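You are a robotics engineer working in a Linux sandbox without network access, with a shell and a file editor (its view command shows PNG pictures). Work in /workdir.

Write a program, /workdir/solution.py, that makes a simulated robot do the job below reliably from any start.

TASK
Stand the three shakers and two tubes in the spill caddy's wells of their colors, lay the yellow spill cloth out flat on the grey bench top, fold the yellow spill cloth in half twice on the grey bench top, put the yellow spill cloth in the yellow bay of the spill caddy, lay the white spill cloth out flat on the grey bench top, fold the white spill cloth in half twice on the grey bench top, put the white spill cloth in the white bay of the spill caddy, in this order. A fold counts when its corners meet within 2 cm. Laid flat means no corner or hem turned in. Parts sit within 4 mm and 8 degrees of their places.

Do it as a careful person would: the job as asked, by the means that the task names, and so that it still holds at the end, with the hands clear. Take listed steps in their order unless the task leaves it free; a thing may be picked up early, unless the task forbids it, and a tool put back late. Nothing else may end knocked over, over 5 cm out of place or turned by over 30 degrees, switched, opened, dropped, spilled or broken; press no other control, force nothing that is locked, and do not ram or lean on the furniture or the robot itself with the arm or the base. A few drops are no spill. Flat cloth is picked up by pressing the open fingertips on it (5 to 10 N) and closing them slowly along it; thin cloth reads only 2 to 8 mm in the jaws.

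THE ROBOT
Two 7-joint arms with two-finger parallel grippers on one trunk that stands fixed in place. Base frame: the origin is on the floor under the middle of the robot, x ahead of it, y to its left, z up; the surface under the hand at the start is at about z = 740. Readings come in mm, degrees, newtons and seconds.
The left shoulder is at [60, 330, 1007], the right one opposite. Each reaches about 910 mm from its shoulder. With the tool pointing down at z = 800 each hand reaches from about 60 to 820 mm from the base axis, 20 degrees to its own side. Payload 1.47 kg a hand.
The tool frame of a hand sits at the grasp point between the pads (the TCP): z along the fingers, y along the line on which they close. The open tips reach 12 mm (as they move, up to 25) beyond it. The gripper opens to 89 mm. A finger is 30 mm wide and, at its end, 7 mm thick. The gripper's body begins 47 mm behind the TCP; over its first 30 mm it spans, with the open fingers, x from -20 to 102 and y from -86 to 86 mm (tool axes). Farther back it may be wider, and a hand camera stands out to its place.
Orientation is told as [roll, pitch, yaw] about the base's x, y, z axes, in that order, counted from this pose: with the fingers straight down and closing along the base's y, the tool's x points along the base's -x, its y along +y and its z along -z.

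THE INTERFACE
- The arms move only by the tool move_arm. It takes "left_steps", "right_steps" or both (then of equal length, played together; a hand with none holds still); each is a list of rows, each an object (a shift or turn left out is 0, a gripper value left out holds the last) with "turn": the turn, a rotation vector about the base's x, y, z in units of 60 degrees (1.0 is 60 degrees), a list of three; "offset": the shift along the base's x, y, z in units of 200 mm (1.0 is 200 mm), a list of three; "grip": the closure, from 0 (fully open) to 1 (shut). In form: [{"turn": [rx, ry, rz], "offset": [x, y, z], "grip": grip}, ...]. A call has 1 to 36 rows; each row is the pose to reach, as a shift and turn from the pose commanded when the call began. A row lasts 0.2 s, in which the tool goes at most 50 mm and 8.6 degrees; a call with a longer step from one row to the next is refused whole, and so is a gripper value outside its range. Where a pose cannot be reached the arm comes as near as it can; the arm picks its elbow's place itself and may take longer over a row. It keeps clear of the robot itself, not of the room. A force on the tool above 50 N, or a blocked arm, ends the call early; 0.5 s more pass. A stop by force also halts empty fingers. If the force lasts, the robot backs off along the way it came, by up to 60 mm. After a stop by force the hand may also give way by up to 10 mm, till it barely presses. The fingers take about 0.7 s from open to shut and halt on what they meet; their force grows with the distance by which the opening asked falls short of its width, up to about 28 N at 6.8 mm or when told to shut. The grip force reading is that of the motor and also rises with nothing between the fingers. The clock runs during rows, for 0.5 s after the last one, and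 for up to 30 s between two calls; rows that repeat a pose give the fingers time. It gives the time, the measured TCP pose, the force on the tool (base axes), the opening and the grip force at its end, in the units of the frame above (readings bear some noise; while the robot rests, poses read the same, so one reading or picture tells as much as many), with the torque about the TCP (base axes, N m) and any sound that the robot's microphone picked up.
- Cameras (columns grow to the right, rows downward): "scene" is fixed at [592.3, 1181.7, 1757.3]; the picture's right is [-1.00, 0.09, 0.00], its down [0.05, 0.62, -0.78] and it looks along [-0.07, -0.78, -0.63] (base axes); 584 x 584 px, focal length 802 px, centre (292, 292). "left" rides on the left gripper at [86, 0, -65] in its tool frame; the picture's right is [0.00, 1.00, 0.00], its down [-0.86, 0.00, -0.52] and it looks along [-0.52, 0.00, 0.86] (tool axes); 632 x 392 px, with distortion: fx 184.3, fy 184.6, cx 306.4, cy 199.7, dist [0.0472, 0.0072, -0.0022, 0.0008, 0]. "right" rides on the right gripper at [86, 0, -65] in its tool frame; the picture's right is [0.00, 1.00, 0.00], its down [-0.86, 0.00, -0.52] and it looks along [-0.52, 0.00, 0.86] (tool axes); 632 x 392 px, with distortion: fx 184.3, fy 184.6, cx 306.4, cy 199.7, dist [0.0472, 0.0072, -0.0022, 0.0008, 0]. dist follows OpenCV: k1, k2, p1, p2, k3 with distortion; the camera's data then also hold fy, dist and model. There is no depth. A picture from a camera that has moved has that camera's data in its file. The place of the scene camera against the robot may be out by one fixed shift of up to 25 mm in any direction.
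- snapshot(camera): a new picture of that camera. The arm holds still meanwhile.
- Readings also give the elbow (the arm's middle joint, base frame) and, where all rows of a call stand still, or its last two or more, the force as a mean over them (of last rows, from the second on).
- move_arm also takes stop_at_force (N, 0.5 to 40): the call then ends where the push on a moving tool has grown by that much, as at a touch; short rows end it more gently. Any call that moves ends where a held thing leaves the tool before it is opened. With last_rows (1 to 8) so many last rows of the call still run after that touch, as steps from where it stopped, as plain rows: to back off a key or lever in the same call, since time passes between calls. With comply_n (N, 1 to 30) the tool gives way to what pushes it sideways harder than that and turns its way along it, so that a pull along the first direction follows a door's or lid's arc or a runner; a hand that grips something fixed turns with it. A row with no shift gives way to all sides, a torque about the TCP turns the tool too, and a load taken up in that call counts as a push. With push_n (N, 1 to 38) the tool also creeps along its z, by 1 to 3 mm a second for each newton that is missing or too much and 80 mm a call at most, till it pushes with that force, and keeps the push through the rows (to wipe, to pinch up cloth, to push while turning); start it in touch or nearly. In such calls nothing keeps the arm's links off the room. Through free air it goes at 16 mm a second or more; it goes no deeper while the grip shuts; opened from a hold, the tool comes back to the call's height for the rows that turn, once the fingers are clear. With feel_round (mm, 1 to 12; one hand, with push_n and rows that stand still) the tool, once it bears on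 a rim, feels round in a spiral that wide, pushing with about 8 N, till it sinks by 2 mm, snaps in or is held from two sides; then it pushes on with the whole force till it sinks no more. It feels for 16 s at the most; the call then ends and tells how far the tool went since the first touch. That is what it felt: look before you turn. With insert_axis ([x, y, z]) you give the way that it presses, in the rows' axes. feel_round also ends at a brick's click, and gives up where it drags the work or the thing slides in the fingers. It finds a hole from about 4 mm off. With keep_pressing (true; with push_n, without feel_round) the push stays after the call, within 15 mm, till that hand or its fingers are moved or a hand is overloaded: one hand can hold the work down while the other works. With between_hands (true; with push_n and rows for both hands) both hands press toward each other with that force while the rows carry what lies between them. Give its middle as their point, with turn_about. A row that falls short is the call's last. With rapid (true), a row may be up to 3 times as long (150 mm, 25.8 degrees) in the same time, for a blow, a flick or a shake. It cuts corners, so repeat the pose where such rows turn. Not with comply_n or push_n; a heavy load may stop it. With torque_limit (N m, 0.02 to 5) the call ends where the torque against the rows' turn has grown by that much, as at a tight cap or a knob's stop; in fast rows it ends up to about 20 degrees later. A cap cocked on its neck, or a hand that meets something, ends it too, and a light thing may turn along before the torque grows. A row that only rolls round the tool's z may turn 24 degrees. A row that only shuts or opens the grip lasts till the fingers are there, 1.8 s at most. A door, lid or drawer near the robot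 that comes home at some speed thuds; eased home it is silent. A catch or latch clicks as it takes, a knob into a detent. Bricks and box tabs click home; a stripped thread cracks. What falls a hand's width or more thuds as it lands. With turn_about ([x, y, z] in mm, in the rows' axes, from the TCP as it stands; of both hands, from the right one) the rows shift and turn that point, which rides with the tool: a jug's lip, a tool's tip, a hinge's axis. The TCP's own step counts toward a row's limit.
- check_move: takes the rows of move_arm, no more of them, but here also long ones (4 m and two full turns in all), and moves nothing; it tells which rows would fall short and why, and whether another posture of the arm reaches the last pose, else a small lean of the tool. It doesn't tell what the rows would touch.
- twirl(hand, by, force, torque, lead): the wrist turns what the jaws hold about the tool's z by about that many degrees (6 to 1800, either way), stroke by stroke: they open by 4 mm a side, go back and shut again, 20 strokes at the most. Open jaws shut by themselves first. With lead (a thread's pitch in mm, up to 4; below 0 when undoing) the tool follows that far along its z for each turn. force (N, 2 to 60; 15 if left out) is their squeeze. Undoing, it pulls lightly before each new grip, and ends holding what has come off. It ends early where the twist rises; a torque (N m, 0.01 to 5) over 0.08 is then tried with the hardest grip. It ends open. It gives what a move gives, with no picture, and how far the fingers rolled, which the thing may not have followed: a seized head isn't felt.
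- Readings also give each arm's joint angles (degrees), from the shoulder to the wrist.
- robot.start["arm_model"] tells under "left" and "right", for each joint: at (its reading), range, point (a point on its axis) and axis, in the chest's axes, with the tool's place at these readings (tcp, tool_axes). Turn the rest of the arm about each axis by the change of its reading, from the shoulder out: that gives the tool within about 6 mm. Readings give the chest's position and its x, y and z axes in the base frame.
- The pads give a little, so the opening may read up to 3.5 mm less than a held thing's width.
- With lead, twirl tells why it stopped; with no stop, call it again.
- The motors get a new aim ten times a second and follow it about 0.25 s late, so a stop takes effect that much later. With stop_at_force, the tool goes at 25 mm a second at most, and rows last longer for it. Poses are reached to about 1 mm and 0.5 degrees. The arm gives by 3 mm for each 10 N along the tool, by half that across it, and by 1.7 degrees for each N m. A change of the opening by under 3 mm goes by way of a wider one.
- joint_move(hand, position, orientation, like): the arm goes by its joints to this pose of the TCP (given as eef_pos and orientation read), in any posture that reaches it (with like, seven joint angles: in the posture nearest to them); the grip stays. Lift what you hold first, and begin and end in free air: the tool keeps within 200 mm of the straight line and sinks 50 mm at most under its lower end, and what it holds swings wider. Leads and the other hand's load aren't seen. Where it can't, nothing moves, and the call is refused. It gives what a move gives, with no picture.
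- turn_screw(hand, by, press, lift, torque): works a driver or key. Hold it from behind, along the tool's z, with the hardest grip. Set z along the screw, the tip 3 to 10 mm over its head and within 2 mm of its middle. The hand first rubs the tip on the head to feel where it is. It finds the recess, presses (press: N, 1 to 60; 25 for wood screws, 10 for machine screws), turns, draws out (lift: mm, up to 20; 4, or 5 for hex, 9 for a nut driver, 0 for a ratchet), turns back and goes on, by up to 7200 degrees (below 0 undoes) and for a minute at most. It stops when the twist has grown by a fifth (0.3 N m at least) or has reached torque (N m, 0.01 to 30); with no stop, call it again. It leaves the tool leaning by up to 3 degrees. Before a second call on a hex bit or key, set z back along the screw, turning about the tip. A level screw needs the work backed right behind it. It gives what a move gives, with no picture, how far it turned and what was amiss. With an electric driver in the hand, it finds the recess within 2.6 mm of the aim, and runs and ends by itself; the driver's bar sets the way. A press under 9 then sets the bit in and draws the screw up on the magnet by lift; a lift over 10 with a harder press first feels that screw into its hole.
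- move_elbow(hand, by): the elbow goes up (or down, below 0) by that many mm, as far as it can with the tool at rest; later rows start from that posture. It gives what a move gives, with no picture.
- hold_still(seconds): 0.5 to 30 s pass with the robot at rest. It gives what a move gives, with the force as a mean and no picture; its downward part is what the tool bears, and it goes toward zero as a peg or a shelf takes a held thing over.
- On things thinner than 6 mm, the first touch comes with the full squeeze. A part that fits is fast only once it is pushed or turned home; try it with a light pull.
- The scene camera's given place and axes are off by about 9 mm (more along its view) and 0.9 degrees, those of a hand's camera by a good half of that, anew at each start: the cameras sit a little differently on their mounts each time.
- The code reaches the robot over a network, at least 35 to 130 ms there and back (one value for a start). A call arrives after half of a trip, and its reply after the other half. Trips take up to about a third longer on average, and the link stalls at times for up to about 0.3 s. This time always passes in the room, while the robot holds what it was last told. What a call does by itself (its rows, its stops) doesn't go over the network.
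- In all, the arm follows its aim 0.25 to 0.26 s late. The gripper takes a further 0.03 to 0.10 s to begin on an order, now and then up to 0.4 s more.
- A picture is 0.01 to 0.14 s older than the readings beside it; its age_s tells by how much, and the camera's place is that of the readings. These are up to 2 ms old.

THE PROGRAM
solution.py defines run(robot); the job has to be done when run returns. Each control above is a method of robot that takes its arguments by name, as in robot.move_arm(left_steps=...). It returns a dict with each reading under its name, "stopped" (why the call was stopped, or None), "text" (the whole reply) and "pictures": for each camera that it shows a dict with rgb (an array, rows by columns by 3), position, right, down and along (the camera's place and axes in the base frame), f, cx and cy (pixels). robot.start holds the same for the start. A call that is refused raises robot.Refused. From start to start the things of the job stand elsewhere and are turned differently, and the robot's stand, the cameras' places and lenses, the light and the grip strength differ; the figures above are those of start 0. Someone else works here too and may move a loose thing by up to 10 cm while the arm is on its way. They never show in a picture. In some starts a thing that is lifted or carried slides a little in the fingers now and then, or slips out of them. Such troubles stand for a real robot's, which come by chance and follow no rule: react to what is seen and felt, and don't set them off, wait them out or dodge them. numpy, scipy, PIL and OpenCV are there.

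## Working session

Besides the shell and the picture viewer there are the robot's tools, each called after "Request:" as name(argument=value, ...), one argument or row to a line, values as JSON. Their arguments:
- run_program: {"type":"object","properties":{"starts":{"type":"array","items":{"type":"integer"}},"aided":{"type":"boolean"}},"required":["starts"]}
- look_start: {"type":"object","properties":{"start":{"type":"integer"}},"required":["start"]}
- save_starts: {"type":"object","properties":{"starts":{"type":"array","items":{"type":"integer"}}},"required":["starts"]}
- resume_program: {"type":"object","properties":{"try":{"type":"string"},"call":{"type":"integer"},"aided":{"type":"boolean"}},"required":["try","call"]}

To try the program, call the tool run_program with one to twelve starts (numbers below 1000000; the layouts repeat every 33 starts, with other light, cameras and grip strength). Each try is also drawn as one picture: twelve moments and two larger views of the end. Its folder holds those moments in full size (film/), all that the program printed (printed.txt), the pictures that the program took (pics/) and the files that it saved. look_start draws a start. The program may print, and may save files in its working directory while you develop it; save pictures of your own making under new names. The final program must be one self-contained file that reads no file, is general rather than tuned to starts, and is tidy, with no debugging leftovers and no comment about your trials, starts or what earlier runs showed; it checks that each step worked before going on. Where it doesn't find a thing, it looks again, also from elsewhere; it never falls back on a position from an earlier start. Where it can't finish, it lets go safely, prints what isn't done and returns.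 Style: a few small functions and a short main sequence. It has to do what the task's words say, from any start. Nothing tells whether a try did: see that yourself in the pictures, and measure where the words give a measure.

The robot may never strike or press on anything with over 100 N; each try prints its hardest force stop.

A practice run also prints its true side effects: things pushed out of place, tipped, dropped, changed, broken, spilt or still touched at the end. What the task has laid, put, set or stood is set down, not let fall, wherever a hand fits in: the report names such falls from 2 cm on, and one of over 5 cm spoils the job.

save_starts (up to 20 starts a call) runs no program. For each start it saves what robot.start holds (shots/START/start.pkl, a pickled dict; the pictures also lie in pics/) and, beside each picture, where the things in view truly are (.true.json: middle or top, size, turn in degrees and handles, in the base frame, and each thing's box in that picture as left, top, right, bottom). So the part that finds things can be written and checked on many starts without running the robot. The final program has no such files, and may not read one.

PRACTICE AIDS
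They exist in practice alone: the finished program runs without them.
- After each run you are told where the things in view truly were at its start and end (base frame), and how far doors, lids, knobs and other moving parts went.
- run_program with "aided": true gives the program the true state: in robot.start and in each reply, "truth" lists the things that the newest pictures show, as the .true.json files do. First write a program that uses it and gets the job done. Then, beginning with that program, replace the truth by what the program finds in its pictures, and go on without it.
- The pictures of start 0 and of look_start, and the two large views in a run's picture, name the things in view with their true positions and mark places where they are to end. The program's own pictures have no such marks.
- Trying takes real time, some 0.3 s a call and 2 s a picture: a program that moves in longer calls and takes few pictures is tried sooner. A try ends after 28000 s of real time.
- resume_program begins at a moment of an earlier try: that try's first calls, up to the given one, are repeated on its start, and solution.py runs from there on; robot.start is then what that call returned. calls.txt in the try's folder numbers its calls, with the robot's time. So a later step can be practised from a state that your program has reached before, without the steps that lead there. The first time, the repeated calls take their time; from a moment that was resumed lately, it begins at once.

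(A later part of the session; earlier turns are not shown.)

```bash
cd /workdir; cat dev/parts/60_outline.py dev/parts/70_cloth.py
```

```text
# ---------------------------------------------------------------- seeing a cloth

SHEET = 250.0               # side of a spill cloth
CLOTH = BENCH + 3.0


def yellowness(rgb):
    hue = hue_and_saturation(rgb)[0]
    return (1 - rgb[..., 2] / rgb[..., 1]) * (abs(hue - 52) < 20) / 0.7


def whiteness(rgb):
    smooth = cv2.GaussianBlur(rgb, (0, 0), 1.0)
    vivid = ndimage.binary_dilation(hue_and_saturation(smooth)[1] > 0.24, iterations=2)
    level = 3 * warmth(smooth) + np.log(rgb[..., 1])
    dull = ~vivid & (rgb[..., 1] > 0.5 * np.median(rgb[..., 1]))
    return (level - np.percentile(level[dull], 42)) * ~vivid / 0.45 if dull.any() else 0 * level


CLOTH_FEATURES = {"yellow": yellowness, "white": whiteness}
Corner = collections.namedtuple("Corner", "place back ahead angle flaw index")


class Outline:
    """The rim of a cloth as seen from above: points 1 mm apart, anticlockwise, and its corners."""

    def __init__(self, mask, grid):
        contour = max(cv2.findContours(mask.astype(np.uint8), cv2.RETR_EXTERNAL, cv2.CHAIN_APPROX_NONE)[0], key=len)
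        loop = ndimage.gaussian_filter1d(grid.place(contour[:, 0, ::-1]), 1.2, axis=0, mode="wrap")
        loop = np.vstack([loop, loop[:1]])
        run = np.r_[0, np.cumsum(np.linalg.norm(np.diff(loop, axis=0), axis=1))]
        self.points = np.stack([np.interp(np.arange(run[-1]), run, loop[:, k]) for k in (0, 1)], 1)
        self.area, self.centre = mask.sum() * grid.step ** 2, grid.xy[mask].mean(axis=0)
        self.corners = [self.corner(index) for index in self.bends()]

    def depth(self, xy):
        """How far a point lies inside the outline; below zero outside."""
        return cv2.pointPolygonTest(self.points.astype(np.float32), (float(xy[0]), float(xy[1])), True)

    def between(self, first, second):
        """The points from one corner anticlockwise to another."""
        return np.roll(self.points, -first.index, 0)[:(second.index - first.index) % len(self.points) + 1]

    def bends(self, reach=22):
        back, ahead = (np.roll(self.points, k, 0) - self.points for k in (reach, -reach))
        angles = np.degrees(np.arctan2(ahead[:, 0] * back[:, 1] - ahead[:, 1] * back[:, 0], (back * ahead).sum(1))) % 360
        return np.flatnonzero((angles < 140) & (angles == ndimage.minimum_filter1d(angles, 2 * reach + 1, mode="wrap")))

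    def corner(self, index):
        """The bend at that point; its flaw is near zero if it is sharp and square, like a corner of the cloth."""
        lines = []
        for sign in (-1, 1):
            side = self.points.take(index + sign * np.arange(8, 42), axis=0, mode="wrap")
            direction = np.linalg.svd(side - side.mean(0))[2][0]
            lines += [side.mean(0), direction * np.sign(direction @ (side[-1] - side[0]))]
        start, back, end, ahead = lines
        tip = start + back * np.linalg.lstsq(np.c_[back, -ahead], end - start, rcond=None)[0][0]
        blunt = np.linalg.norm(self.points - tip, axis=1).min()
        angle = math.degrees(math.acos(np.clip(back @ ahead, -1, 1)))
        flaw = abs(angle - 88) / 16 + max(blunt - 2, 0) / 4
        return Corner(tip if blunt < 6 else self.points[index], back, ahead, angle, flaw, index)

    def box(self):
        """The smallest rectangle round the cloth: its middle, the direction of its long side, and both sides."""
        middle, sides, turn = cv2.minAreaRect(self.points.astype(np.float32))
        return np.array(middle), towards(turn + 90 * (sides[1] > sides[0])), max(sides), min(sides)


def cloth_mask(views, room, colour, grid):
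    """The cells covered by that cloth, and the cells that are in sight."""
    feature, seen = mosaic(views, grid, CLOTH, CLOTH_FEATURES[colour])
    valid = seen & (beyond_caddy(room.caddy, grid.xy) > 2) & (room.inside(grid.xy) > (14 if colour == "white" else -80))
    bare = (valid & ~ndimage.binary_dilation(feature > 0.45, iterations=int(12 / grid.step))).astype(np.float32)
    blur = lambda image: cv2.GaussianBlur(image, (0, 0), 45 / grid.step)
    mask = valid & (feature - blur(feature * bare) / (blur(bare) + 0.02) > 0.45)
    mask = ndimage.binary_fill_holes(ndimage.binary_closing(mask, iterations=2))
    return biggest_blob(ndimage.binary_opening(mask)), seen


def see_cloth(rig, room, colour):
    """The cloth's outline, from as many pictures as it takes to see all round it."""
    views, spot = [], room.cloths[colour]
    for attempt in range(6):
        hand = RIGHT if gap(room.cloths[colour], shoulder(RIGHT)) < 760 and room.cloths[colour][1] < room.zone[1] + 170 else LEFT
        views.append(look_at(rig, hand, spot, 1120))
        grid = Grid.around(room.cloths[colour], 330, 1.5)
        mask, seen = cloth_mask(views, room, colour, grid)
        if mask.sum() * grid.step ** 2 < 3000:
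            survey(rig, room)
            views, spot = [], room.cloths[colour]
            continue
        room.cloths[colour] = grid.xy[mask].mean(axis=0)
        unseen = ndimage.binary_dilation(mask, iterations=4) & ~seen
        if not unseen.any() or len(views) == 3:
            return report(Outline(mask, grid), views, colour)  #DEV
        spot = (grid.xy[biggest_blob(unseen)].mean(axis=0) * 2 + room.cloths[colour]) / 3
    raise Trouble(f"the {colour} cloth was not found")


def report(o, views, colour):  #DEV
    import glob  #DEV
    g = Grid.around(o.centre, 210, 1.25); im = np.dstack([mosaic(views, g, CLOTH, lambda r: r[..., k])[0] for k in (2, 1, 0)])  #DEV
    im = np.clip(im, 0, 255).astype("u1")[::-1, ::-1].copy(); px = lambda p: tuple(int(v) for v in ((g.xy[-1, -1] - p) / 1.25)[::-1])  #DEV
    for p in o.points[::12]: cv2.circle(im, px(p), 0, (0, 0, 255), 1)  #DEV
    for c in o.corners: cv2.putText(im, f"{c.angle:.0f}/{c.flaw:.1f}", px(c.place), 0, .4, (255, 0, 0), 1)  #DEV
    n = len(glob.glob("o_*.png")); b = o.box()  #DEV
    cv2.putText(im, f"{P.get('tag', '')} {o.area ** .5:.0f} {b[2]:.0f}x{b[3]:.0f}", (3, 330), 0, .5, (0, 0, 255), 1); cv2.imwrite(f"o_{n:02d}_{colour}.png", im)  #DEV
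    print("SEE", n, colour, P.get("tag"), len(views), o.centre, f"side {o.area ** .5:.1f} box {b[2]:.1f} {b[3]:.1f}", [(round(c.angle), round(float(c.flaw), 1)) for c in o.corners])  #DEV
    return o  #DEV
P = {}  #DEV


# ---------------------------------------------------------------- handling a cloth

TOUCH = CLOTH + TIP + 0.5   # TCP height with the fingertips on flat cloth
PINCH = 50.0                # opening from which a pleat is pinched up
ABOVE = 880.0
OUT, HOME = np.array([1.0, 0.0]), np.array([-1.0, 0.0])


def choose_zone(room, colour):
    """The middle of the free lane on the bench in which that cloth is laid out and folded."""
    xy = BENCH_GRID.xy[BENCH_GRID.xy[..., 0] < 680]
    right = max([room.low[1], *xy[beyond_caddy(room.caddy, xy) < 8][:, 1]])
    left = room.high[1] - (160 if colour == "yellow" else 20)
    y = (left + right) / 2 if left - right < 440 else np.clip(20, right + 220, left - 220)
    room.zone = np.array([room.low[0] + 200, y])


def holding(rig, hands):
    return all(rig.opening(hand) > 1.2 for hand in hands)


def release(rig, hands, opening=PINCH):
    """Opens the fingers and draws them back along the tool, then up."""
    rig.fingers(hands, [opening])
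    clear = {hand: rig.aim[hand] - [*(45 * tool_axes(rig.aim[hand])[:, 2]), 0, 0, 0] for hand in hands}
    rig.move({hand: [p, pose(p, max(ABOVE + 40, p[2]), p[3])] for hand, p in clear.items()}, step=25)


def hover(rig, grips, width=PINCH):
    if len(grips) == 1:
        (hand, p), = grips.items()
        travel(rig, hand, [at_height(p, TRAVEL - 30), at_height(p, ABOVE)], opening=width)
    else:
        rig.move({hand: [at_height(p, TRAVEL - 30), at_height(p, ABOVE)] for hand, p in grips.items()}, opening=width, settle=1)


def pinch(rig, grips, width=PINCH, force=7):
    """Pinches up a pleat under each hovering hand; a hand that comes up empty tries again, wider and harder."""
    empty = dict(grips)
    for wider, push in ((0, force), (14, 10)):
        rig.move({hand: raised(p, 24) for hand, p in empty.items()}, step=25, settle=1, opening=width + wider)
        rig.move(empty, step=6)
        rig.fingers(list(empty), [width + wider, width + wider, width / 2, 0], push_n=push)
        empty = {hand: p for hand, p in grips.items() if not holding(rig, [hand])}
        if not empty:
            return True
        rig.move({hand: raised(rig.aim[hand], 24) for hand in empty})
    release(rig, list(grips))
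    return False


def laying_way(end, direction, hang, run):
    """Poses that brush cloth hanging that far below the fingers over the bench, and trail it to `end`."""
    profile = [(run, hang + 22), (run - 15, hang - 12), (0.75 * hang + 20, hang - 28), (35, 26), (0, 0)]
    return [end + [*(-back * direction), up, 0, 0, 0] for back, up in profile]


def drag_out(rig, room, outline):
    """Lifts the cloth by its best corner till it hangs free, and draws it out along the lane."""
    options = []
    for corner in outline.corners:
        inward = unit(corner.back + corner.ahead)
        spot = corner.place + inward * np.clip(27 / math.tan(math.radians(min(corner.angle, 120) / 2)) + 9, 32, 55)
        for hand, flip, lean in itertools.product(HANDS, (0, 180), (0, 15, 30)):
            p = pose(spot, TOUCH + 3 * lean / 15, wrist_turn(hand, spot, heading(inward) + flip), lean * towards(bearing(hand, spot)))
            reach = way_slack(hand, [p, at_height(p, TRAVEL - 30)])
            if reach > 3 and room.inside(spot) > 30 and room.clearance(p, PINCH, room.obstacles(None)) > 5:
                options.append((doubt(corner) + room.chance.random() / 2 + lean / 20 - min(reach, 60) / 200, hand, p, inward))
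    if not options:
        raise Trouble("no corner of the cloth is within reach")
    _, hand, p, inward = min(options, key=lambda option: option[0])
    hover(rig, {hand: p})
    if not pinch(rig, {hand: p}):
        return
    x, y = room.low[0] + 85, room.zone[1]
    turn = wrist_turn(hand, room.zone, p[3] + P.get("facing", 0) - heading(inward))
    if abs(turn - bearing(hand, room.zone)) > 135:
        turn = wrist_turn(hand, room.zone, turn + 180)
    print("drag", hand, p, turn)  #DEV
    lift = [at_height(p, 860), at_height(p, 950), pose((x + 290, y), 1090, turn, (20, 0))]
    if rig.move({hand: lift}, step=35, settle=3):
        rig.move({hand: [pose((x + 300, y), 1070, turn, (20, 0)), pose((x + 40, y), 810, turn), pose((x, y), TOUCH + 6, turn)]}, step=28)
    release(rig, [hand])


def doubt(corner):
    """Near zero for what looks like a free corner of the cloth; pointed tips mostly hide one."""
    return min(corner.flaw, 1.4 if corner.angle < 75 else 2.2)


def end_grip(outline, corner, side, chord, turning):
    """The spot nearest to a corner where both fingers, closing across the rim, stand on cloth; and the rim's way."""
    rim = side if side @ chord > 0.8 and corner.flaw < 1.5 else chord
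    inward = turning * perp(rim)
    for along, deep in sorted(itertools.product(range(20, 84, 5), range(29, 60, 5)), key=lambda step: step[0] + 1.5 * step[1]):
        spot = corner.place + along * rim + deep * inward
        if all(outline.depth(spot + u * rim + v * inward) > 0 for u in (-8, 8) for v in (-25, 27)):
            return spot, heading(-rim)
    return None


def hem_way(room, turns, width, direction):
    """The ways of both hands that lay a hanging sheet down along the lane."""
    end = room.low[0] + (95 if direction[0] < 0 else 375)
    ways = {hand: laying_way(pose((end, room.zone[1] + SIDE[hand] * width / 2), TOUCH + 5, turns[hand]), direction, 216, 300)
            for hand in HANDS}
    for way in ways.values():
        way[0][4] = way[1][4] = 8.0 * (direction[0] < 0)
    return ways


def edge_grips(room, outline, first, second):
    """Poses for both hands on the rim between two corners, their turns and the direction for laying it; or None.

    The sheet is laid toward the strip of cloth outside the grips, which would otherwise end up turned over.
    """
    chord = unit(second.place - first.place)
    ends = [end_grip(outline, first, first.ahead, chord, 1), end_grip(outline, second, second.back, -chord, -1)]
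    if None in ends:
        return None
    width = gap(ends[0][0], ends[1][0])
    for order, direction in sorted(((ends, HOME), (ends[::-1], OUT)), key=lambda way: way[0][1][0][1] - way[0][0][0][1] + 30 * way[1][0]):
        swing = wrap(90 - heading(order[0][0] - order[1][0]))
        for flips in ((0, 0), (180, 0), (0, 180)) if abs(swing) < 110 else ():
            grips, turns = {}, {}
            for hand, (spot, outward), flip in zip(HANDS, order, flips):
                grips[hand] = pose(spot, TOUCH, wrist_turn(hand, spot, outward + flip))
                turns[hand] = grips[hand][3] + swing + wrap(90 * SIDE[hand] + flip - grips[hand][3] - swing)
            ways = hem_way(room, turns, width, direction)
            if width > 135 + sum(flips) / 3.6 and all(
                    way_slack(hand, [grips[hand], at_height(grips[hand], TRAVEL - 30), *ways[hand]]) > 0
                    and room.clearance(grips[hand], PINCH, room.obstacles(None)) > 5 for hand in HANDS):
                return grips, turns, direction
    return None


def find_hem(room, outline):
    """A plan for lifting the cloth by the two corners that most likely end one hem, or None."""
    rated = []
    for first, second in itertools.permutations(outline.corners, 2):
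        length = gap(first.place, second.place)
        outside = (first.place - outline.between(first, second)) @ perp(unit(second.place - first.place))
        if 175 < length < 285 and outside.max() < 45:
            odd = doubt(first) + doubt(second) + abs(length - SHEET + 5) / 35 + (outside.max() - outside.min()) / 25
            rated.append((odd + room.chance.random() / 2, first, second))
    plans = (edge_grips(room, outline, first, second) for _, first, second in sorted(rated, key=lambda pair: pair[0]))
    return next((plan for plan in plans if plan is not None), None)


def lay_out(rig, room, grips, turns, direction):
    """Lifts the cloth by one hem with both hands, draws the hem taut and lays the sheet down."""
    hover(rig, grips)
    if not pinch(rig, grips):
        return
    width = gap(*grips.values())
    way = hem_way(room, turns, width, direction)
    if rig.move({hand: [at_height(grips[hand], 900), way[hand][0]] for hand in HANDS}, step=30, settle=3):
        for _ in range(10):
            pull = (rig.force(RIGHT) - rig.force(LEFT))[1] / 2
            if pull > 1.2 or width > SHEET - 30:
                break
            width += 7
            rig.move({hand: way[0] for hand, way in hem_way(room, turns, width, direction).items()}, settle=3)
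        print("taut", width, pull, direction, grips)  #DEV
        rig.move({hand: way[1:] for hand, way in hem_way(room, turns, width - 5, direction).items()}, step=25)
    release(rig, HANDS)


def is_flat(outline):
    _, _, length, width = outline.box()
    square = len(outline.corners) == 4 and all(corner.flaw < 0.9 for corner in outline.corners)
    return square and width > SHEET - 10 and outline.area > 0.95 * length * width


def flatten(rig, room, colour):
    """Lays the cloth out by its hems till it is flat; where that does not help, draws it out by one corner."""
    areas = []
    for _ in range(P.get("tries", 10)):
        outline = see_cloth(rig, room, colour)
        if is_flat(outline):
            return outline
        areas.append(outline.area)
        stuck = len(areas) > 2 and areas[-1] < min(1.08 * max(areas[-3:-1]), 0.75 * SHEET ** 2)
        plan = None if stuck else find_hem(room, outline)
        P["tag"] = "drag" if plan is None else "lay"  #DEV
        if plan is None:
            drag_out(rig, room, outline)
            areas.clear()
        else:
            lay_out(rig, room, *plan)
        room.cloths[colour] = room.zone + [30, 0]
    raise Trouble(f"the {colour} cloth does not lie flat")


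def fold_over(rig, grips, ends, width, force, lean):
    """Pinches a ridge along the line of the fold, lifts it till both halves hang, and trails them to `ends`."""
    hover(rig, grips, width)
    if not pinch(rig, grips, width, force):
        return
    ways = {hand: laying_way(raised(end, lean / 3), HOME, (SHEET - width) / 2 - 8, P.get("foldrun", 230)) for hand, end in ends.items()}
    for way in ways.values():
        way[-2][4:] = way[-1][4:] = lean * OUT
    if rig.move({hand: [raised(p, 125), raised(ways[hand][0], 12)] for hand, p in grips.items()}, step=20, settle=2):
        P.get("hang", lambda: 0)()  #DEV
        rig.move(ways, step=20)
    release(rig, list(grips), P.get("letgo", 36))


def first_fold(rig, room, outline):
    middle, axis, _, _ = outline.box()
    line = max((axis, -axis, perp(axis), -perp(axis)), key=lambda v: v[1])
    reach = SHEET / 2 - P.get("inset", 34)
    grips, ends = {}, {}
    for hand in HANDS:
        spot = middle + SIDE[hand] * reach * line
        grips[hand] = pose(spot, TOUCH, wrist_turn(hand, spot, heading(SIDE[hand] * line)))
        ends[hand] = pose((room.low[0] + 85, room.zone[1] + SIDE[hand] * reach), TOUCH + 11, 90 * SIDE[hand])
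    fold_over(rig, grips, ends, PINCH, 7, P.get("lean1", 0))


def second_fold(rig, room, outline):
    middle, axis, _, _ = outline.box()
    across = -perp(axis * np.sign(axis[1]))
    grip = pose(middle - across * P.get("toridge", 0), TOUCH + 4, wrist_turn(RIGHT, middle, heading(across)))
    end = pose((room.low[0] + 110, room.zone[1]), TOUCH + 18, 90)
    fold_over(rig, {RIGHT: grip}, {RIGHT: end}, P.get("w2", PINCH), P.get("f2", 7), P.get("lean2", 0))


def bay_middle(room, colour):
    return on_caddy(room.caddy, BAYS[colour], FLOOR)[:2]


def bay_stance(room, colour, skew):
    """The best pose for laying a folded cloth in its bay, with the hand turned by `skew` against the cloth's sides."""
    xy, obstacles = bay_middle(room, colour), room.obstacles(None)
    stances = [pose(xy, TOUCH + 16, wrist_turn(RIGHT, xy, room.caddy[2] + skew + k * 90)) for k in range(4)]
    return max(stances, key=lambda p: min(way_slack(RIGHT, [p, at_height(p, CARRY)]), room.clearance(p, 70, obstacles)))


def stow(rig, room, colour, outline):
    middle, axis, _, _ = outline.box()
    along = max((axis, -axis, perp(axis), -perp(axis)), key=lambda v: v[0])
    width, skew = P.get("w3", 70), P.get("skew", 0)
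    spot = middle + P.get("du", 0) * along + P.get("dv", 0) * perp(along)
    grip = pose(spot, TOUCH + 14, wrist_turn(RIGHT, spot, heading(along) + skew))
    hover(rig, {RIGHT: grip}, width)
    if not pinch(rig, {RIGHT: grip}, width, P.get("f3", 8)):
        return
    rig.move({RIGHT: at_height(grip, 900)}, step=15, settle=2)
    P.get("hang", lambda: 0)()  #DEV
    put = bay_stance(room, colour, skew)
    put[:2] += Rotation.from_euler("z", put[3] - grip[3], degrees=True).apply([*(spot - middle), 0])[:2]
    rig.move({RIGHT: [at_height(grip, 935), at_height(put, 935), raised(put, 50)]}, step=30, settle=2)
    rig.move({RIGHT: raised(put, -8)}, step=10, stop_at_force=2)
    release(rig, [RIGHT], width)
```

```bash
cd /workdir; cat dev/parts/40_room.py; cat solution.py; cat dev/devx.py dev/dbg.py dev/strip.py dev/lg.sh dev/build.sh
```

```text
# ---------------------------------------------------------------- keeping track of the room

PARKED = {hand: pose((340, 400 * SIDE[hand]), 1030, 0) for hand in HANDS}
SURVEY = [
    {LEFT: pose((430, 380), 1070, 0, (14, 0)), RIGHT: pose((480, -330), 1080, 0, (18, 0))},
    {LEFT: pose((620, 230), 1070, 0, (40, 0)), RIGHT: pose((620, -150), 1070, 0, (40, 0))},
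    {LEFT: pose((400, 260), 1070, 0, (14, 0)), RIGHT: pose((430, -30), 1070, 0, (14, 0))},
]


def other(hand):
    return LEFT if hand == RIGHT else RIGHT


def hand_boxes(opening):
    """Lowest and highest corners of boxes that hold the hand, in the tool's axes."""
    half = opening / 2
    return np.array([[(-16, -half - 12, -15), (16, half + 12, TIP)],
                     [(-20, -half - 42, -47), (20, half + 42, -15)],
                     [(-25, -80, -80), (105, 80, -47)],
                     [(-70, -55, -300), (105, 55, -77)]], float)


class Room:
    """Where the bench, the caddy and the bottles were last seen."""

    def __init__(self):
        self.low = self.high = self.caddy = self.bare = self.zone = None
        self.cloths = {}
        self.chance = np.random.default_rng(0)
        self.bottles = {}           # colour: [x, y] if standing, [x, y, direction] if fallen, None if not known
        self.seated = set()
        self.misses = []            # (colour, place) of sightings that a close look did not bear out

    def well(self, colour):
        return on_caddy(self.caddy, BOTTLES[colour][2], RIM)[:2]

    def inside(self, xy):
        """Distance of points from the edge of the bench, below zero outside."""
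        return np.minimum(xy - self.low, self.high - xy).min(axis=-1)

    def obstacles(self, without):
        cells = Grid(-CADDY_HALF, CADDY_HALF, 12.0).xy.reshape(-1, 2)
        in_bay = np.any([(abs(cells - bay) < 82).all(-1) for bay in BAYS.values()], axis=0)
        points = [on_caddy(self.caddy, cell, RIM) for cell in cells[~in_bay]]
        for colour, (radius, height, _) in BOTTLES.items():
            xy = self.well(colour) if colour in self.seated else self.bottles.get(colour)
            if xy is not None and colour != without:
                points += [[*(xy[:2] + radius * towards(a)), z] for a in range(0, 360, 30) for z in np.linspace(BENCH, FLOOR + height, 7)]
        return np.array(points)

    def clearance(self, p, opening, obstacles):
        """The least distance of the hand from the obstacles and from the walls behind and right of the bench."""
        axes, boxes = tool_axes(p), hand_boxes(opening)
        local = ((obstacles - p[:3]) @ axes)[:, None]
        apart = np.linalg.norm(np.maximum(np.maximum(boxes[:, 0] - local, local - boxes[:, 1]), 0), axis=-1).min()
        corners = p[:3] + np.vstack([box_corners(*box.T) for box in boxes]) @ axes.T
        return min(apart, self.high[0] - corners[:, 0].max() - 10, corners[:, 1].min() - self.low[1] - 10)


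def rise(rig):
    """Brings low hands straight up, and inward as far as their reach asks."""
    for hand in HANDS:
        if rig.pose[hand][2] < TRAVEL - 50:
            up = at_height(rig.pose[hand], TRAVEL - 40)
            while slack(hand, up) < min(0, slack(hand, rig.pose[hand])) and gap(up, shoulder(hand)) > 550:
                up[:2] -= 10 * towards(bearing(hand, up))
            rig.move({hand: [at_height(rig.pose[hand], max(rig.pose[hand][2], 890)), up]})


def travel(rig, hand, goal, **options):
    """Takes one hand to a pose in free air, with the other one out of its way."""
    ways = {hand: goal}
    if gap(rig.pose[other(hand)], PARKED[other(hand)]) > 20:
        rig.move({other(hand): PARKED[other(hand)]})
    return rig.move(ways, settle=2, **options)


def look_at(rig, hand, xy, height, turn=0.0, opening=FULL_OPEN):
    """A picture from as nearly above xy as the hand reaches; `turn` counts from the arm's own direction."""
    direction = bearing(hand, xy)
    choices = (camera_over(xy - back * towards(direction), height, direction + turn * share, lean)
               for back in range(0, 400, 25) for share in (1, 0.6) for lean in (14, 24, 34, 44))
    travel(rig, hand, next((p for p in choices if slack(hand, p) > 8), PARKED[hand]), opening=opening)
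    return rig.look(hand)


def sweep(rig):
    """Pictures of the whole bench from both hands, each time from somewhat different places."""
    rise(rig)
    views, shift = [], next(rig.sweep_shifts)
    for stop in SURVEY:
        rig.move({hand: p + [*shift, 0, 0, 0, 0] for hand, p in stop.items()}, opening=FULL_OPEN, settle=2)
        views += [rig.look(hand) for hand in HANDS]
    return views


def first_survey(rig, room):
    """Finds the bench and the caddy, and corrects the right camera's mount on the caddy's marks."""
    views = sweep(rig)
    for view in views[-2:]:
        balance_colours(view)
    room.low, room.high = find_bench(views)
    for _ in range(3):
        rough = spot_caddy(views)
        if rough is not None:
            spot = on_caddy(rough, (50, 0), RIM)[:2]
            close = [look_at(rig, RIGHT, spot, height, turn) for height, turn in ((1040, -100), (1020, 0), (1040, 100))]
            room.caddy = fit_caddy([view for view in views[1::2] + close], rough, calibrate=True)
            if room.caddy is not None:
                return note_things(room, views + close)
        views = sweep(rig)
    raise Trouble("the spill caddy was not found")


def note_things(room, views):
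    room.bare = mosaic(views, BENCH_GRID, BENCH, looks_like_bench)[0] > 0.5
    for colour in BAYS:
        mask = cloth_mask(views, room, colour, BENCH_GRID)[0]
        if mask.any():
            room.cloths[colour] = BENCH_GRID.xy[mask].mean(axis=0)
    for colour in BOTTLES.keys() - room.seated:
        allowed = (room.inside(BENCH_GRID.xy) > 25) & (BENCH_GRID.xy[..., 0] > room.low[0] + 60 * (colour == "black"))
        for place in [place for name, place in room.misses if name == colour]:
            allowed = allowed * np.where(np.linalg.norm(BENCH_GRID.xy - place[:2], axis=-1) < 25, 0.6, 1.0)
        place, fit = spot_cap(views, colour, BENCH + BOTTLES[colour][1], BENCH_GRID, allowed)
        if fit < 0.42:
            lying, lying_fit = spot_fallen(views, colour, BENCH_GRID, allowed)
            place, fit = (lying, lying_fit) if lying_fit > fit + 0.28 else (place, fit)
        room.bottles[colour] = place if fit > 0.15 else None


def survey(rig, room):
    views = sweep(rig)
    rough = spot_caddy(views)
    if rough is not None and np.linalg.norm(wrap(rough - room.caddy)) > 8:
        room.caddy = rough
    note_things(room, views)


def caddy_in_place(room, view):
    """Whether the picture shows the caddy where it was; small shifts are taken over."""
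    exact = fit_caddy([view], room.caddy)
    if exact is not None:
        room.caddy = exact
        return True
    marks = caddy_marks(view, room.caddy, 5)
    return any(gap(view.pixels(on_caddy(room.caddy, local, local[2])), pixel) < 1.5 for local, pixel in marks)


def find_caddy(rig, room, opening):
    """Looks for the caddy from above, with whatever the right hand holds."""
    for height, turn in ((1080, 0), (1110, 70), (1110, -70)):
        view = look_at(rig, RIGHT, room.caddy[:2], height, turn, opening)
        rough = spot_caddy([view])
        if rough is not None:
            exact = fit_caddy([view], rough)
            room.caddy = rough if exact is None else exact
            if exact is not None:
                return


import sys; sys.path.insert(0,'/workdir/dev')
from sol import *
from dbg import *
from devx import *
VAR={100:dict(),101:dict(lean1=25,lean2=25,skew=90),102:dict(w2=70,skew=45,du=15,dv=15),103:dict(lean1=25,lean2=25,w2=70,w3=85,f3=10),
     104:dict(toridge=20,skew=90,w3=85,f3=10),105:dict(lean1=25,lean2=25,toridge=20,skew=-45,du=15,dv=15),106:dict(foldrun=290,facing=180,w3=50),107:dict(lean2=32,foldrun=290,facing=180,skew=90,w3=50),
     108:dict(facing=180,w2=70,toridge=20,skew=90,du=20),109:dict(facing=90,lean1=15,lean2=15,letgo=50,dv=20),110:dict(facing=90,lean2=25,w2=85,f2=10,skew=-45,du=20,dv=20,w3=55),111:dict(facing=180,lean2=25,toridge=-15,skew=90,du=-20)}
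def run(robot):
    np.set_printoptions(precision=1,suppress=True,linewidth=250)
    s=Spy(robot); rig=Rig(s); room=Room(); P.update(VAR[start_no()]); print(P)
    try:
        first_survey(rig,room)
        print('bench',room.low,room.high,'caddy',room.caddy,'mount',rig.mount[RIGHT])
        stock_bottles(rig,room); print('BOTTLES DONE')
        for colour in BAYS:
          try:
            choose_zone(room,colour); print('zone',room.zone); P['tag']='first'
            o=flatten(rig,room,colour); print('FLAT')
            P['hang']=lambda:0
            first_fold(rig,room,o); P['tag']='fold1'; room.cloths[colour]=np.array([room.low[0]+140,room.zone[1]]); o=see_cloth(rig,room,colour); probes(rig,o,'fold1'); low_look(rig,o.centre,245,805,'fold1')
            P['hang']=lambda:low_look(rig,rig.pose[RIGHT],300,835,'hang')
            second_fold(rig,room,o); P['tag']='fold2'; o=see_cloth(rig,room,colour); probes(rig,o,'fold2'); low_look(rig,o.centre,190,805,'fold2')
            stow(rig,room,colour,o)
            for t in (0,):
                v=look_at(rig,RIGHT,bay_middle(room,colour),1020,t); cv2.imwrite(f'b_{colour}.png',np.clip(v.sample(Grid.around(bay_middle(room,colour),130,1.0).at(755))[0],0,255).astype('u1')[::-1,::-1,::-1])
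            print('STOWED')
          except Trouble: print(traceback.format_exc()); break
        print('DONE')
    except Exception: print(traceback.format_exc())
from sol import *
import glob
def last_pic(): return sorted(glob.glob('pics/*.png'))[-1]
def low_look(rig,c,dist,z,tag):
    p=pose((0,0),0,90,(0,-45)); p[:3]=np.array([c[0],c[1]+dist,z])-tool_axes(p)@CAMERA_IN_TOOL
    rig.move({LEFT:[at_height(p,930),p]},opening=FULL_OPEN,settle=2); v=rig.look(LEFT)
    u,w=v.pixels(np.array([c[0],c[1],760 if dist<250 else 815])).astype(int); a,b=(90,45) if dist<250 else (70,60)
    im=np.pad(v.rgb,((100,100),(100,100),(0,0)))[w-b+100:w+b+100,u-a+100:u+a+100,::-1][::-1,::-1].astype('u1')
    cv2.imwrite(f's_{len(glob.glob("s_*.png")):02d}_{tag}.png',im); rig.move({LEFT:[at_height(p,930),PARKED[LEFT]]})
def probe(rig,xy,turn):
    p=pose(xy,800,wrist_turn(RIGHT,xy,turn))
    if slack(RIGHT,p)<10: p[3]=wrist_turn(RIGHT,xy,turn+180)
    rig.move({RIGHT:[at_height(rig.aim[RIGHT],max(830,rig.aim[RIGHT][2])),at_height(p,830),p]},opening=0,settle=2)
    rig.move({RIGHT:at_height(p,760)},step=3,stop_at_force=2); z,f=rig.pose[RIGHT][2],rig.force(RIGHT)[2]
    rig.fingers([RIGHT],[0,0,0],push_n=4); z2,f2=rig.pose[RIGHT][2],rig.force(RIGHT)[2]
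    rig.move({RIGHT:at_height(p,830)})
    return f'{z-TIP-BENCH:.1f}@{f:.0f}/{z2-TIP-BENCH:.1f}@{f2:.0f}'
def probes(rig,o,tag):
    middle,axis,_,_=o.box(); u=max((axis,-axis,perp(axis),-perp(axis)),key=lambda v:v[0]); v=perp(u); out=[]
    for s in (1,-1):
        c=o.points[np.argmax(o.points@(u+s*v))]
        out.append(probe(rig,c-8*u-s*v*1,heading(v)))
    print('PROBE',tag,*out); rise(rig)
"""wraps the robot for logging; redirects prints to log.txt"""
import sys,os,time,json,traceback,numpy as np
class Spy:
    def __init__(s,robot):
        s.r=robot; s.Refused=robot.Refused; s.start=robot.start; s.n=0; s.t=0; s.t0=time.time(); s.truth={}; s.quiet=False
        s.keep(robot.start)
        s.out=sys.stdout; sys.stdout=open('log.txt','w',buffering=1)
    def keep(s,r):
        for t in r.get('truth',[]): s.truth[t['name']]=t
    def __getattr__(s,name):
        def call(**kw):
            r=getattr(s.r,name)(**kw); s.n+=1; s.keep(r); s.t=r.get('t',s.t)
            if name=='snapshot': print(f'   #{s.n} snap',(sorted(__import__('glob').glob('pics/*.png')) or [kw['camera']])[-1]); return r
            hs=[h for h in ('left','right') if h+'_steps' in kw or kw.get('hand')==h]
            o={k:v for k,v in kw.items() if not k.endswith('_steps')}
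            if 't' in r:
                print(f"   #{s.n} t={r['t']} rt={time.time()-s.t0:.0f}",name if name!='move_arm' else '',o or '',*[f"{h[0].upper()}{len(kw.get(h+'_steps',[]))} {r[h+'_eef_pos']} {r[h+'_orientation']} F{r[h+'_contact_force']} w{r[h+'_opening']} g{r[h+'_grip_force']} J{[round(j) for j in r[h+'_joint angles']]} E{[round(j) for j in r[h+'_elbow']]}" for h in hs])
            for l in r['text'].split('\n'):
                if not l.startswith(('t:','left_','right_','chest','left joints','right joints')): print('   TEXT',l[:260])
            return r
        return call
def start_no(): return int(os.getcwd().split('start')[-1])
"""strip.py run colour scale starts... : one row of outline pictures per start"""
import sys,glob,cv2,numpy as np
run,col,scale=sys.argv[1],sys.argv[2],float(sys.argv[3]); rows=[]; first=int(__import__('os').environ.get('FIRST',1)); N=int(__import__('os').environ.get('N',7))
for s in sys.argv[4:]:
    fs=sorted(glob.glob(f'/workdir/runs/{run}_start{s}/o_*{col}*.png')); fs=fs[first:first+N] if first>=0 else fs[first:]
    ims=[cv2.resize(cv2.imread(f),None,fx=scale,fy=scale,interpolation=cv2.INTER_AREA) for f in fs] or [np.zeros((20,20,3),'u1')]
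    r=np.hstack(ims); cv2.putText(r,s,(2,14),0,.5,(255,255,255),2); rows.append(r)
W=max(r.shape[1] for r in rows); cv2.imwrite('/workdir/dev/view/a.png',np.vstack([np.pad(r,((0,0),(0,W-r.shape[1]),(0,0))) for r in rows]))
#!/bin/sh
# lg.sh run from to : compact log
sed -n "${2:-1},${3:-9999}p" /workdir/runs/$1/log.txt | sed -E 's/ J\[[^]]*\]//g; s/ E\[[^]]*\]//g; s/ rt=[0-9]+//; s/array//g; s/^ +//; s/, /,/g' | cut -c1-${4:-200}
#!/bin/sh
cd /workdir; cat dev/parts/*.py > dev/sol.py
```

```bash
cd /workdir; for s in 100 101 102 103 104 105 106 107 108 109 110 111; do echo "== $s"; grep -E "^bench|^zone" runs/014_start$s/log.txt | cut -c1-150; grep -B1 "BOTTLES DONE" runs/014_start$s/log.txt | head -1 | cut -c1-40; grep -E "^SEE .* first" runs/014_start$s/log.txt | cut -c1-70; done; grep -E "^SEE .*fold1" runs/014_start*/log.txt | cut -c10-110; cat dev/parts/30_find.py | sed -n 1,30p
```

```text
== 100
bench [ 198. -898.] [998. 302.] caddy [ 486.8 -544.8   67.4] mount [-3.3 -1.7  0.9 -0.4  0.  -0.8]
zone [398. -78.]
zone [398.  20.]
   #114 snap pics/139_right.png
SEE 0 yellow first 1 [723.7 120.3] side 155.9 box 200.7 198.0 [(94, 0.
SEE 7 white first 1 [573.3 237.7] side 145.8 box 237.7 133.3 [(92, 0.2
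== 101
bench [ 198. -694.] [990. 510.] caddy [ 507.3 -347.   311.1] mount [-1.6 -6.1  1.1 -0.3 -0.2  0. ]
zone [398.  94.]
zone [398.  94.]
   #84 snap pics/106_right.png
SEE 0 yellow first 1 [720.6 331.1] side 152.5 box 196.6 193.1 [(95, 0.
SEE 12 white first 1 [502.6 445.6] side 145.3 box 236.1 131.9 [(102, 0
== 102
bench [ 206. -778.] [998. 402.] caddy [ 516.8 -452.3  317.5] mount [  2.6  -1.2 -10.9  -0.1  -0.1   0.2]
zone [406.  20.]
zone [406.  20.]
   #144 snap pics/174_right.png
SEE 0 yellow first 1 [726.2 223.2] side 149.7 box 192.5 189.9 [(93, 0.
SEE 7 white first 1 [574.8 341.2] side 138.2 box 228.1 126.1 [(101, 0.
== 103
bench [ 258. -746.] [1038.  446.] caddy [ 652.2 -388.2  242.8] mount [-4.4  1.4 -8.7 -0.  -0.7 -0.2]
zone [458.  30.]
   #86 snap pics/109_right.png
SEE 0 yellow first 1 [770.2 269.7] side 147.0 box 189.0 186.7 [(94, 0.
== 104
bench [ 202. -682.] [994. 502.] caddy [ 585.  -319.3   81.9] mount [ 6.8  1.5  1.3 -0.3  0.1 -0.1]
zone [402.  54.]
   #84 snap pics/107_right.png
SEE 0 yellow first 1 [718.8 319. ] side 150.3 box 193.4 190.4 [(94, 0.
== 105
bench [ 238. -894.] [1042.  298.] caddy [ 491.8 -534.5  338.3] mount [ 1.7 -6.1  0.8  0.7 -0.1 -0.2]
zone [438. -82.]
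zone [438.  20.]
   #82 snap pics/105_right.png
SEE 0 yellow first 1 [769.5 118.7] side 148.0 box 190.3 187.2 [(93, 0.
SEE 10 white first 1 [618.5 236.7] side 137.5 box 225.5 126.2 [(110, 1
== 106
bench [ 250. -738.] [1042.  454.] caddy [ 503.8 -445.7   90.6] mount [-1.5  0.5 -0.1  0.1 -0.  -0.1]
zone [450.  20.]
   #94 snap pics/118_right.png
SEE 0 yellow first 1 [771.9 272.3] side 153.3 box 197.5 193.9 [(93, 0.
== 107
bench [ 198. -690.] [990. 502.] caddy [ 523.4 -388.6   68. ] mount [-2.7  2.4  5.2  0.4  0.4 -0.1]
zone [398.  22.]
zone [398.  22.]
   #88 snap pics/112_right.png
SEE 0 yellow first 1 [722.2 323.7] side 150.2 box 193.6 190.1 [(94, 0.
SEE 8 white first 1 [506.1 440. ] side 140.3 box 232.1 123.7 [(111, 1.
== 108
bench [ 198. -790.] [998. 406.] caddy [ 443.9 -238.1  339.6] mount [ 1.9 -3.6  2.4 -0.3  0.  -0.2]
zone [398. 114.]
   #98 snap pics/121_right.png
SEE 0 yellow first 1 [724.3 223.2] side 154.7 box 199.1 197.0 [(96, 0.
== 109
bench [ 206. -778.] [998. 406.] caddy [ 609.5 -366.6  280.1] mount [ 1.8  2.7 -0.5 -0.4  0.4  0.3]
zone [406.  20.]
zone [406.  20.]
   #83 snap pics/106_right.png
SEE 0 yellow first 1 [722.4 224.1] side 149.8 box 193.0 189.4 [(93, 0.
SEE 11 white first 1 [571.3 343.5] side 141.5 box 230.9 129.7 [(103, 1
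== 110
bench [ 198. -686.] [1002.  510.] caddy [ 562.3 -393.1  107.9] mount [-4.3  3.6 -3.2 -0.7  0.5  0. ]
zone [398.  20.]
zone [398.  20.]
   #84 snap pics/106_right.png
SEE 0 yellow first 1 [717.1 330.9] side 148.0 box 190.9 186.3 [(94, 0.
SEE 9 white first 1 [563.7 447.3] side 139.6 box 228.6 127.1 [(112, 1.
== 111
bench [ 198. -810.] [994. 354.] caddy [ 491.5 -574.4  122.7] mount [ 5.8  2.2 -5.8 -0.2  0.4 -0.2]
zone [398. -26.]
zone [398.  20.]
   #82 snap pics/105_right.png
SEE 0 yellow first 1 [723.1 170.6] side 154.4 box 198.7 196.0 [(94, 0.
SEE 7 white first 1 [528.1 262.2] side 164.2 box 230.9 163.5 [(119, 2.
start100/log.txt:SEE 5 yellow fold1 1 [336.  -79.6] side 179.1 box 258.0 128.1 [(86, 0.5), (90, 0.6),
start100/log.txt:SEE 15 white fold1 1 [326.2  21.9] side 171.3 box 260.6 126.9 [(80, 0.5), (88, 0.0),
start101/log.txt:SEE 10 yellow fold1 1 [336.6  90.5] side 176.9 box 256.0 129.1 [(82, 0.8), (93, 0.8)
start102/log.txt:SEE 5 yellow fold1 1 [342.5  21.6] side 177.9 box 252.3 128.3 [(95, 0.4), (94, 1.2),
start102/log.txt:SEE 15 white fold1 1 [344.   18.5] side 178.4 box 258.5 128.3 [(84, 0.3), (86, 0.1),
start105/log.txt:SEE 8 yellow fold1 1 [375.  -82.5] side 177.6 box 260.0 127.3 [(84, 0.3), (87, 0.3),
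start105/log.txt:SEE 15 white fold1 1 [375.1  16.7] side 179.4 box 261.0 132.8 [(85, 0.2), (94, 0.3),
start107/log.txt:SEE 6 yellow fold1 1 [333.2  23.2] side 179.5 box 255.4 128.7 [(84, 0.6), (94, 1.1),
start107/log.txt:SEE 12 white fold1 1 [337.   19.9] side 179.4 box 254.1 129.1 [(87, 0.1), (98, 0.6),
start109/log.txt:SEE 9 yellow fold1 1 [341.   17.9] side 175.5 box 256.1 126.4 [(107, 1.2), (96, 1.0)
start110/log.txt:SEE 7 yellow fold1 1 [336.9  20. ] side 178.9 box 255.0 128.1 [(86, 0.2), (96, 0.7),
start111/log.txt:SEE 5 yellow fold1 1 [334.3 -26.3] side 179.0 box 254.5 128.1 [(85, 0.4), (93, 0.6),
start111/log.txt:SEE 14 white fold1 1 [328.6  20.5] side 178.4 box 255.4 128.4 [(87, 0.1), (85, 0.3),
# ---------------------------------------------------------------- finding the bench, the caddy and the bottles

RIM, FLOOR = BENCH + 32.0, BENCH + 4.0
CADDY_HALF = np.array([124.0, 182.0])
LABEL_HALF = 60.0
BAYS = {"yellow": (-30.0, -90.0), "white": (-30.0, 90.0)}
BOTTLES = {                 # radius, height, place of its well in the caddy
    "green": (12.0, 80.0, (92.0, 146.0)),
    "black": (16.0, 80.0, (92.0, 82.0)),
    "purple": (21.0, 95.0, (92.0, 12.0)),
    "blue": (21.0, 95.0, (92.0, -65.5)),
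    "orange": (21.0, 95.0, (92.0, -143.5)),
}
RING_WIDTH = 8.0            # a well's coloured ring ends this far outside its bottle


def balance_colours(view):
    """Sets the camera's colour balance so that the bench under it comes out grey."""
    rgb, seen = view.sample(Grid.around(view.place, 200, 4.0).at(BENCH))
    logs = np.log(rgb[seen & (hue_and_saturation(rgb)[1] < 0.3)])
    tints = logs - logs.mean(axis=1, keepdims=True)
    cool = tints[:, 0] - tints[:, 2]
    view.balance *= np.exp(-np.median(tints[cool < np.percentile(cool, 25) + 0.03], axis=0))


def looks_like_bench(rgb):
    """Which cells of BENCH_GRID are as grey and as bright as the middle of the bench."""
    smooth = cv2.GaussianBlur(rgb, (0, 0), 1.0)
    grey = (abs(warmth(smooth)) < 0.06) & (hue_and_saturation(smooth)[1] < 0.08)
    middle = (abs(BENCH_GRID.xy - [500, 0]) < [200, 280]).all(-1)
```

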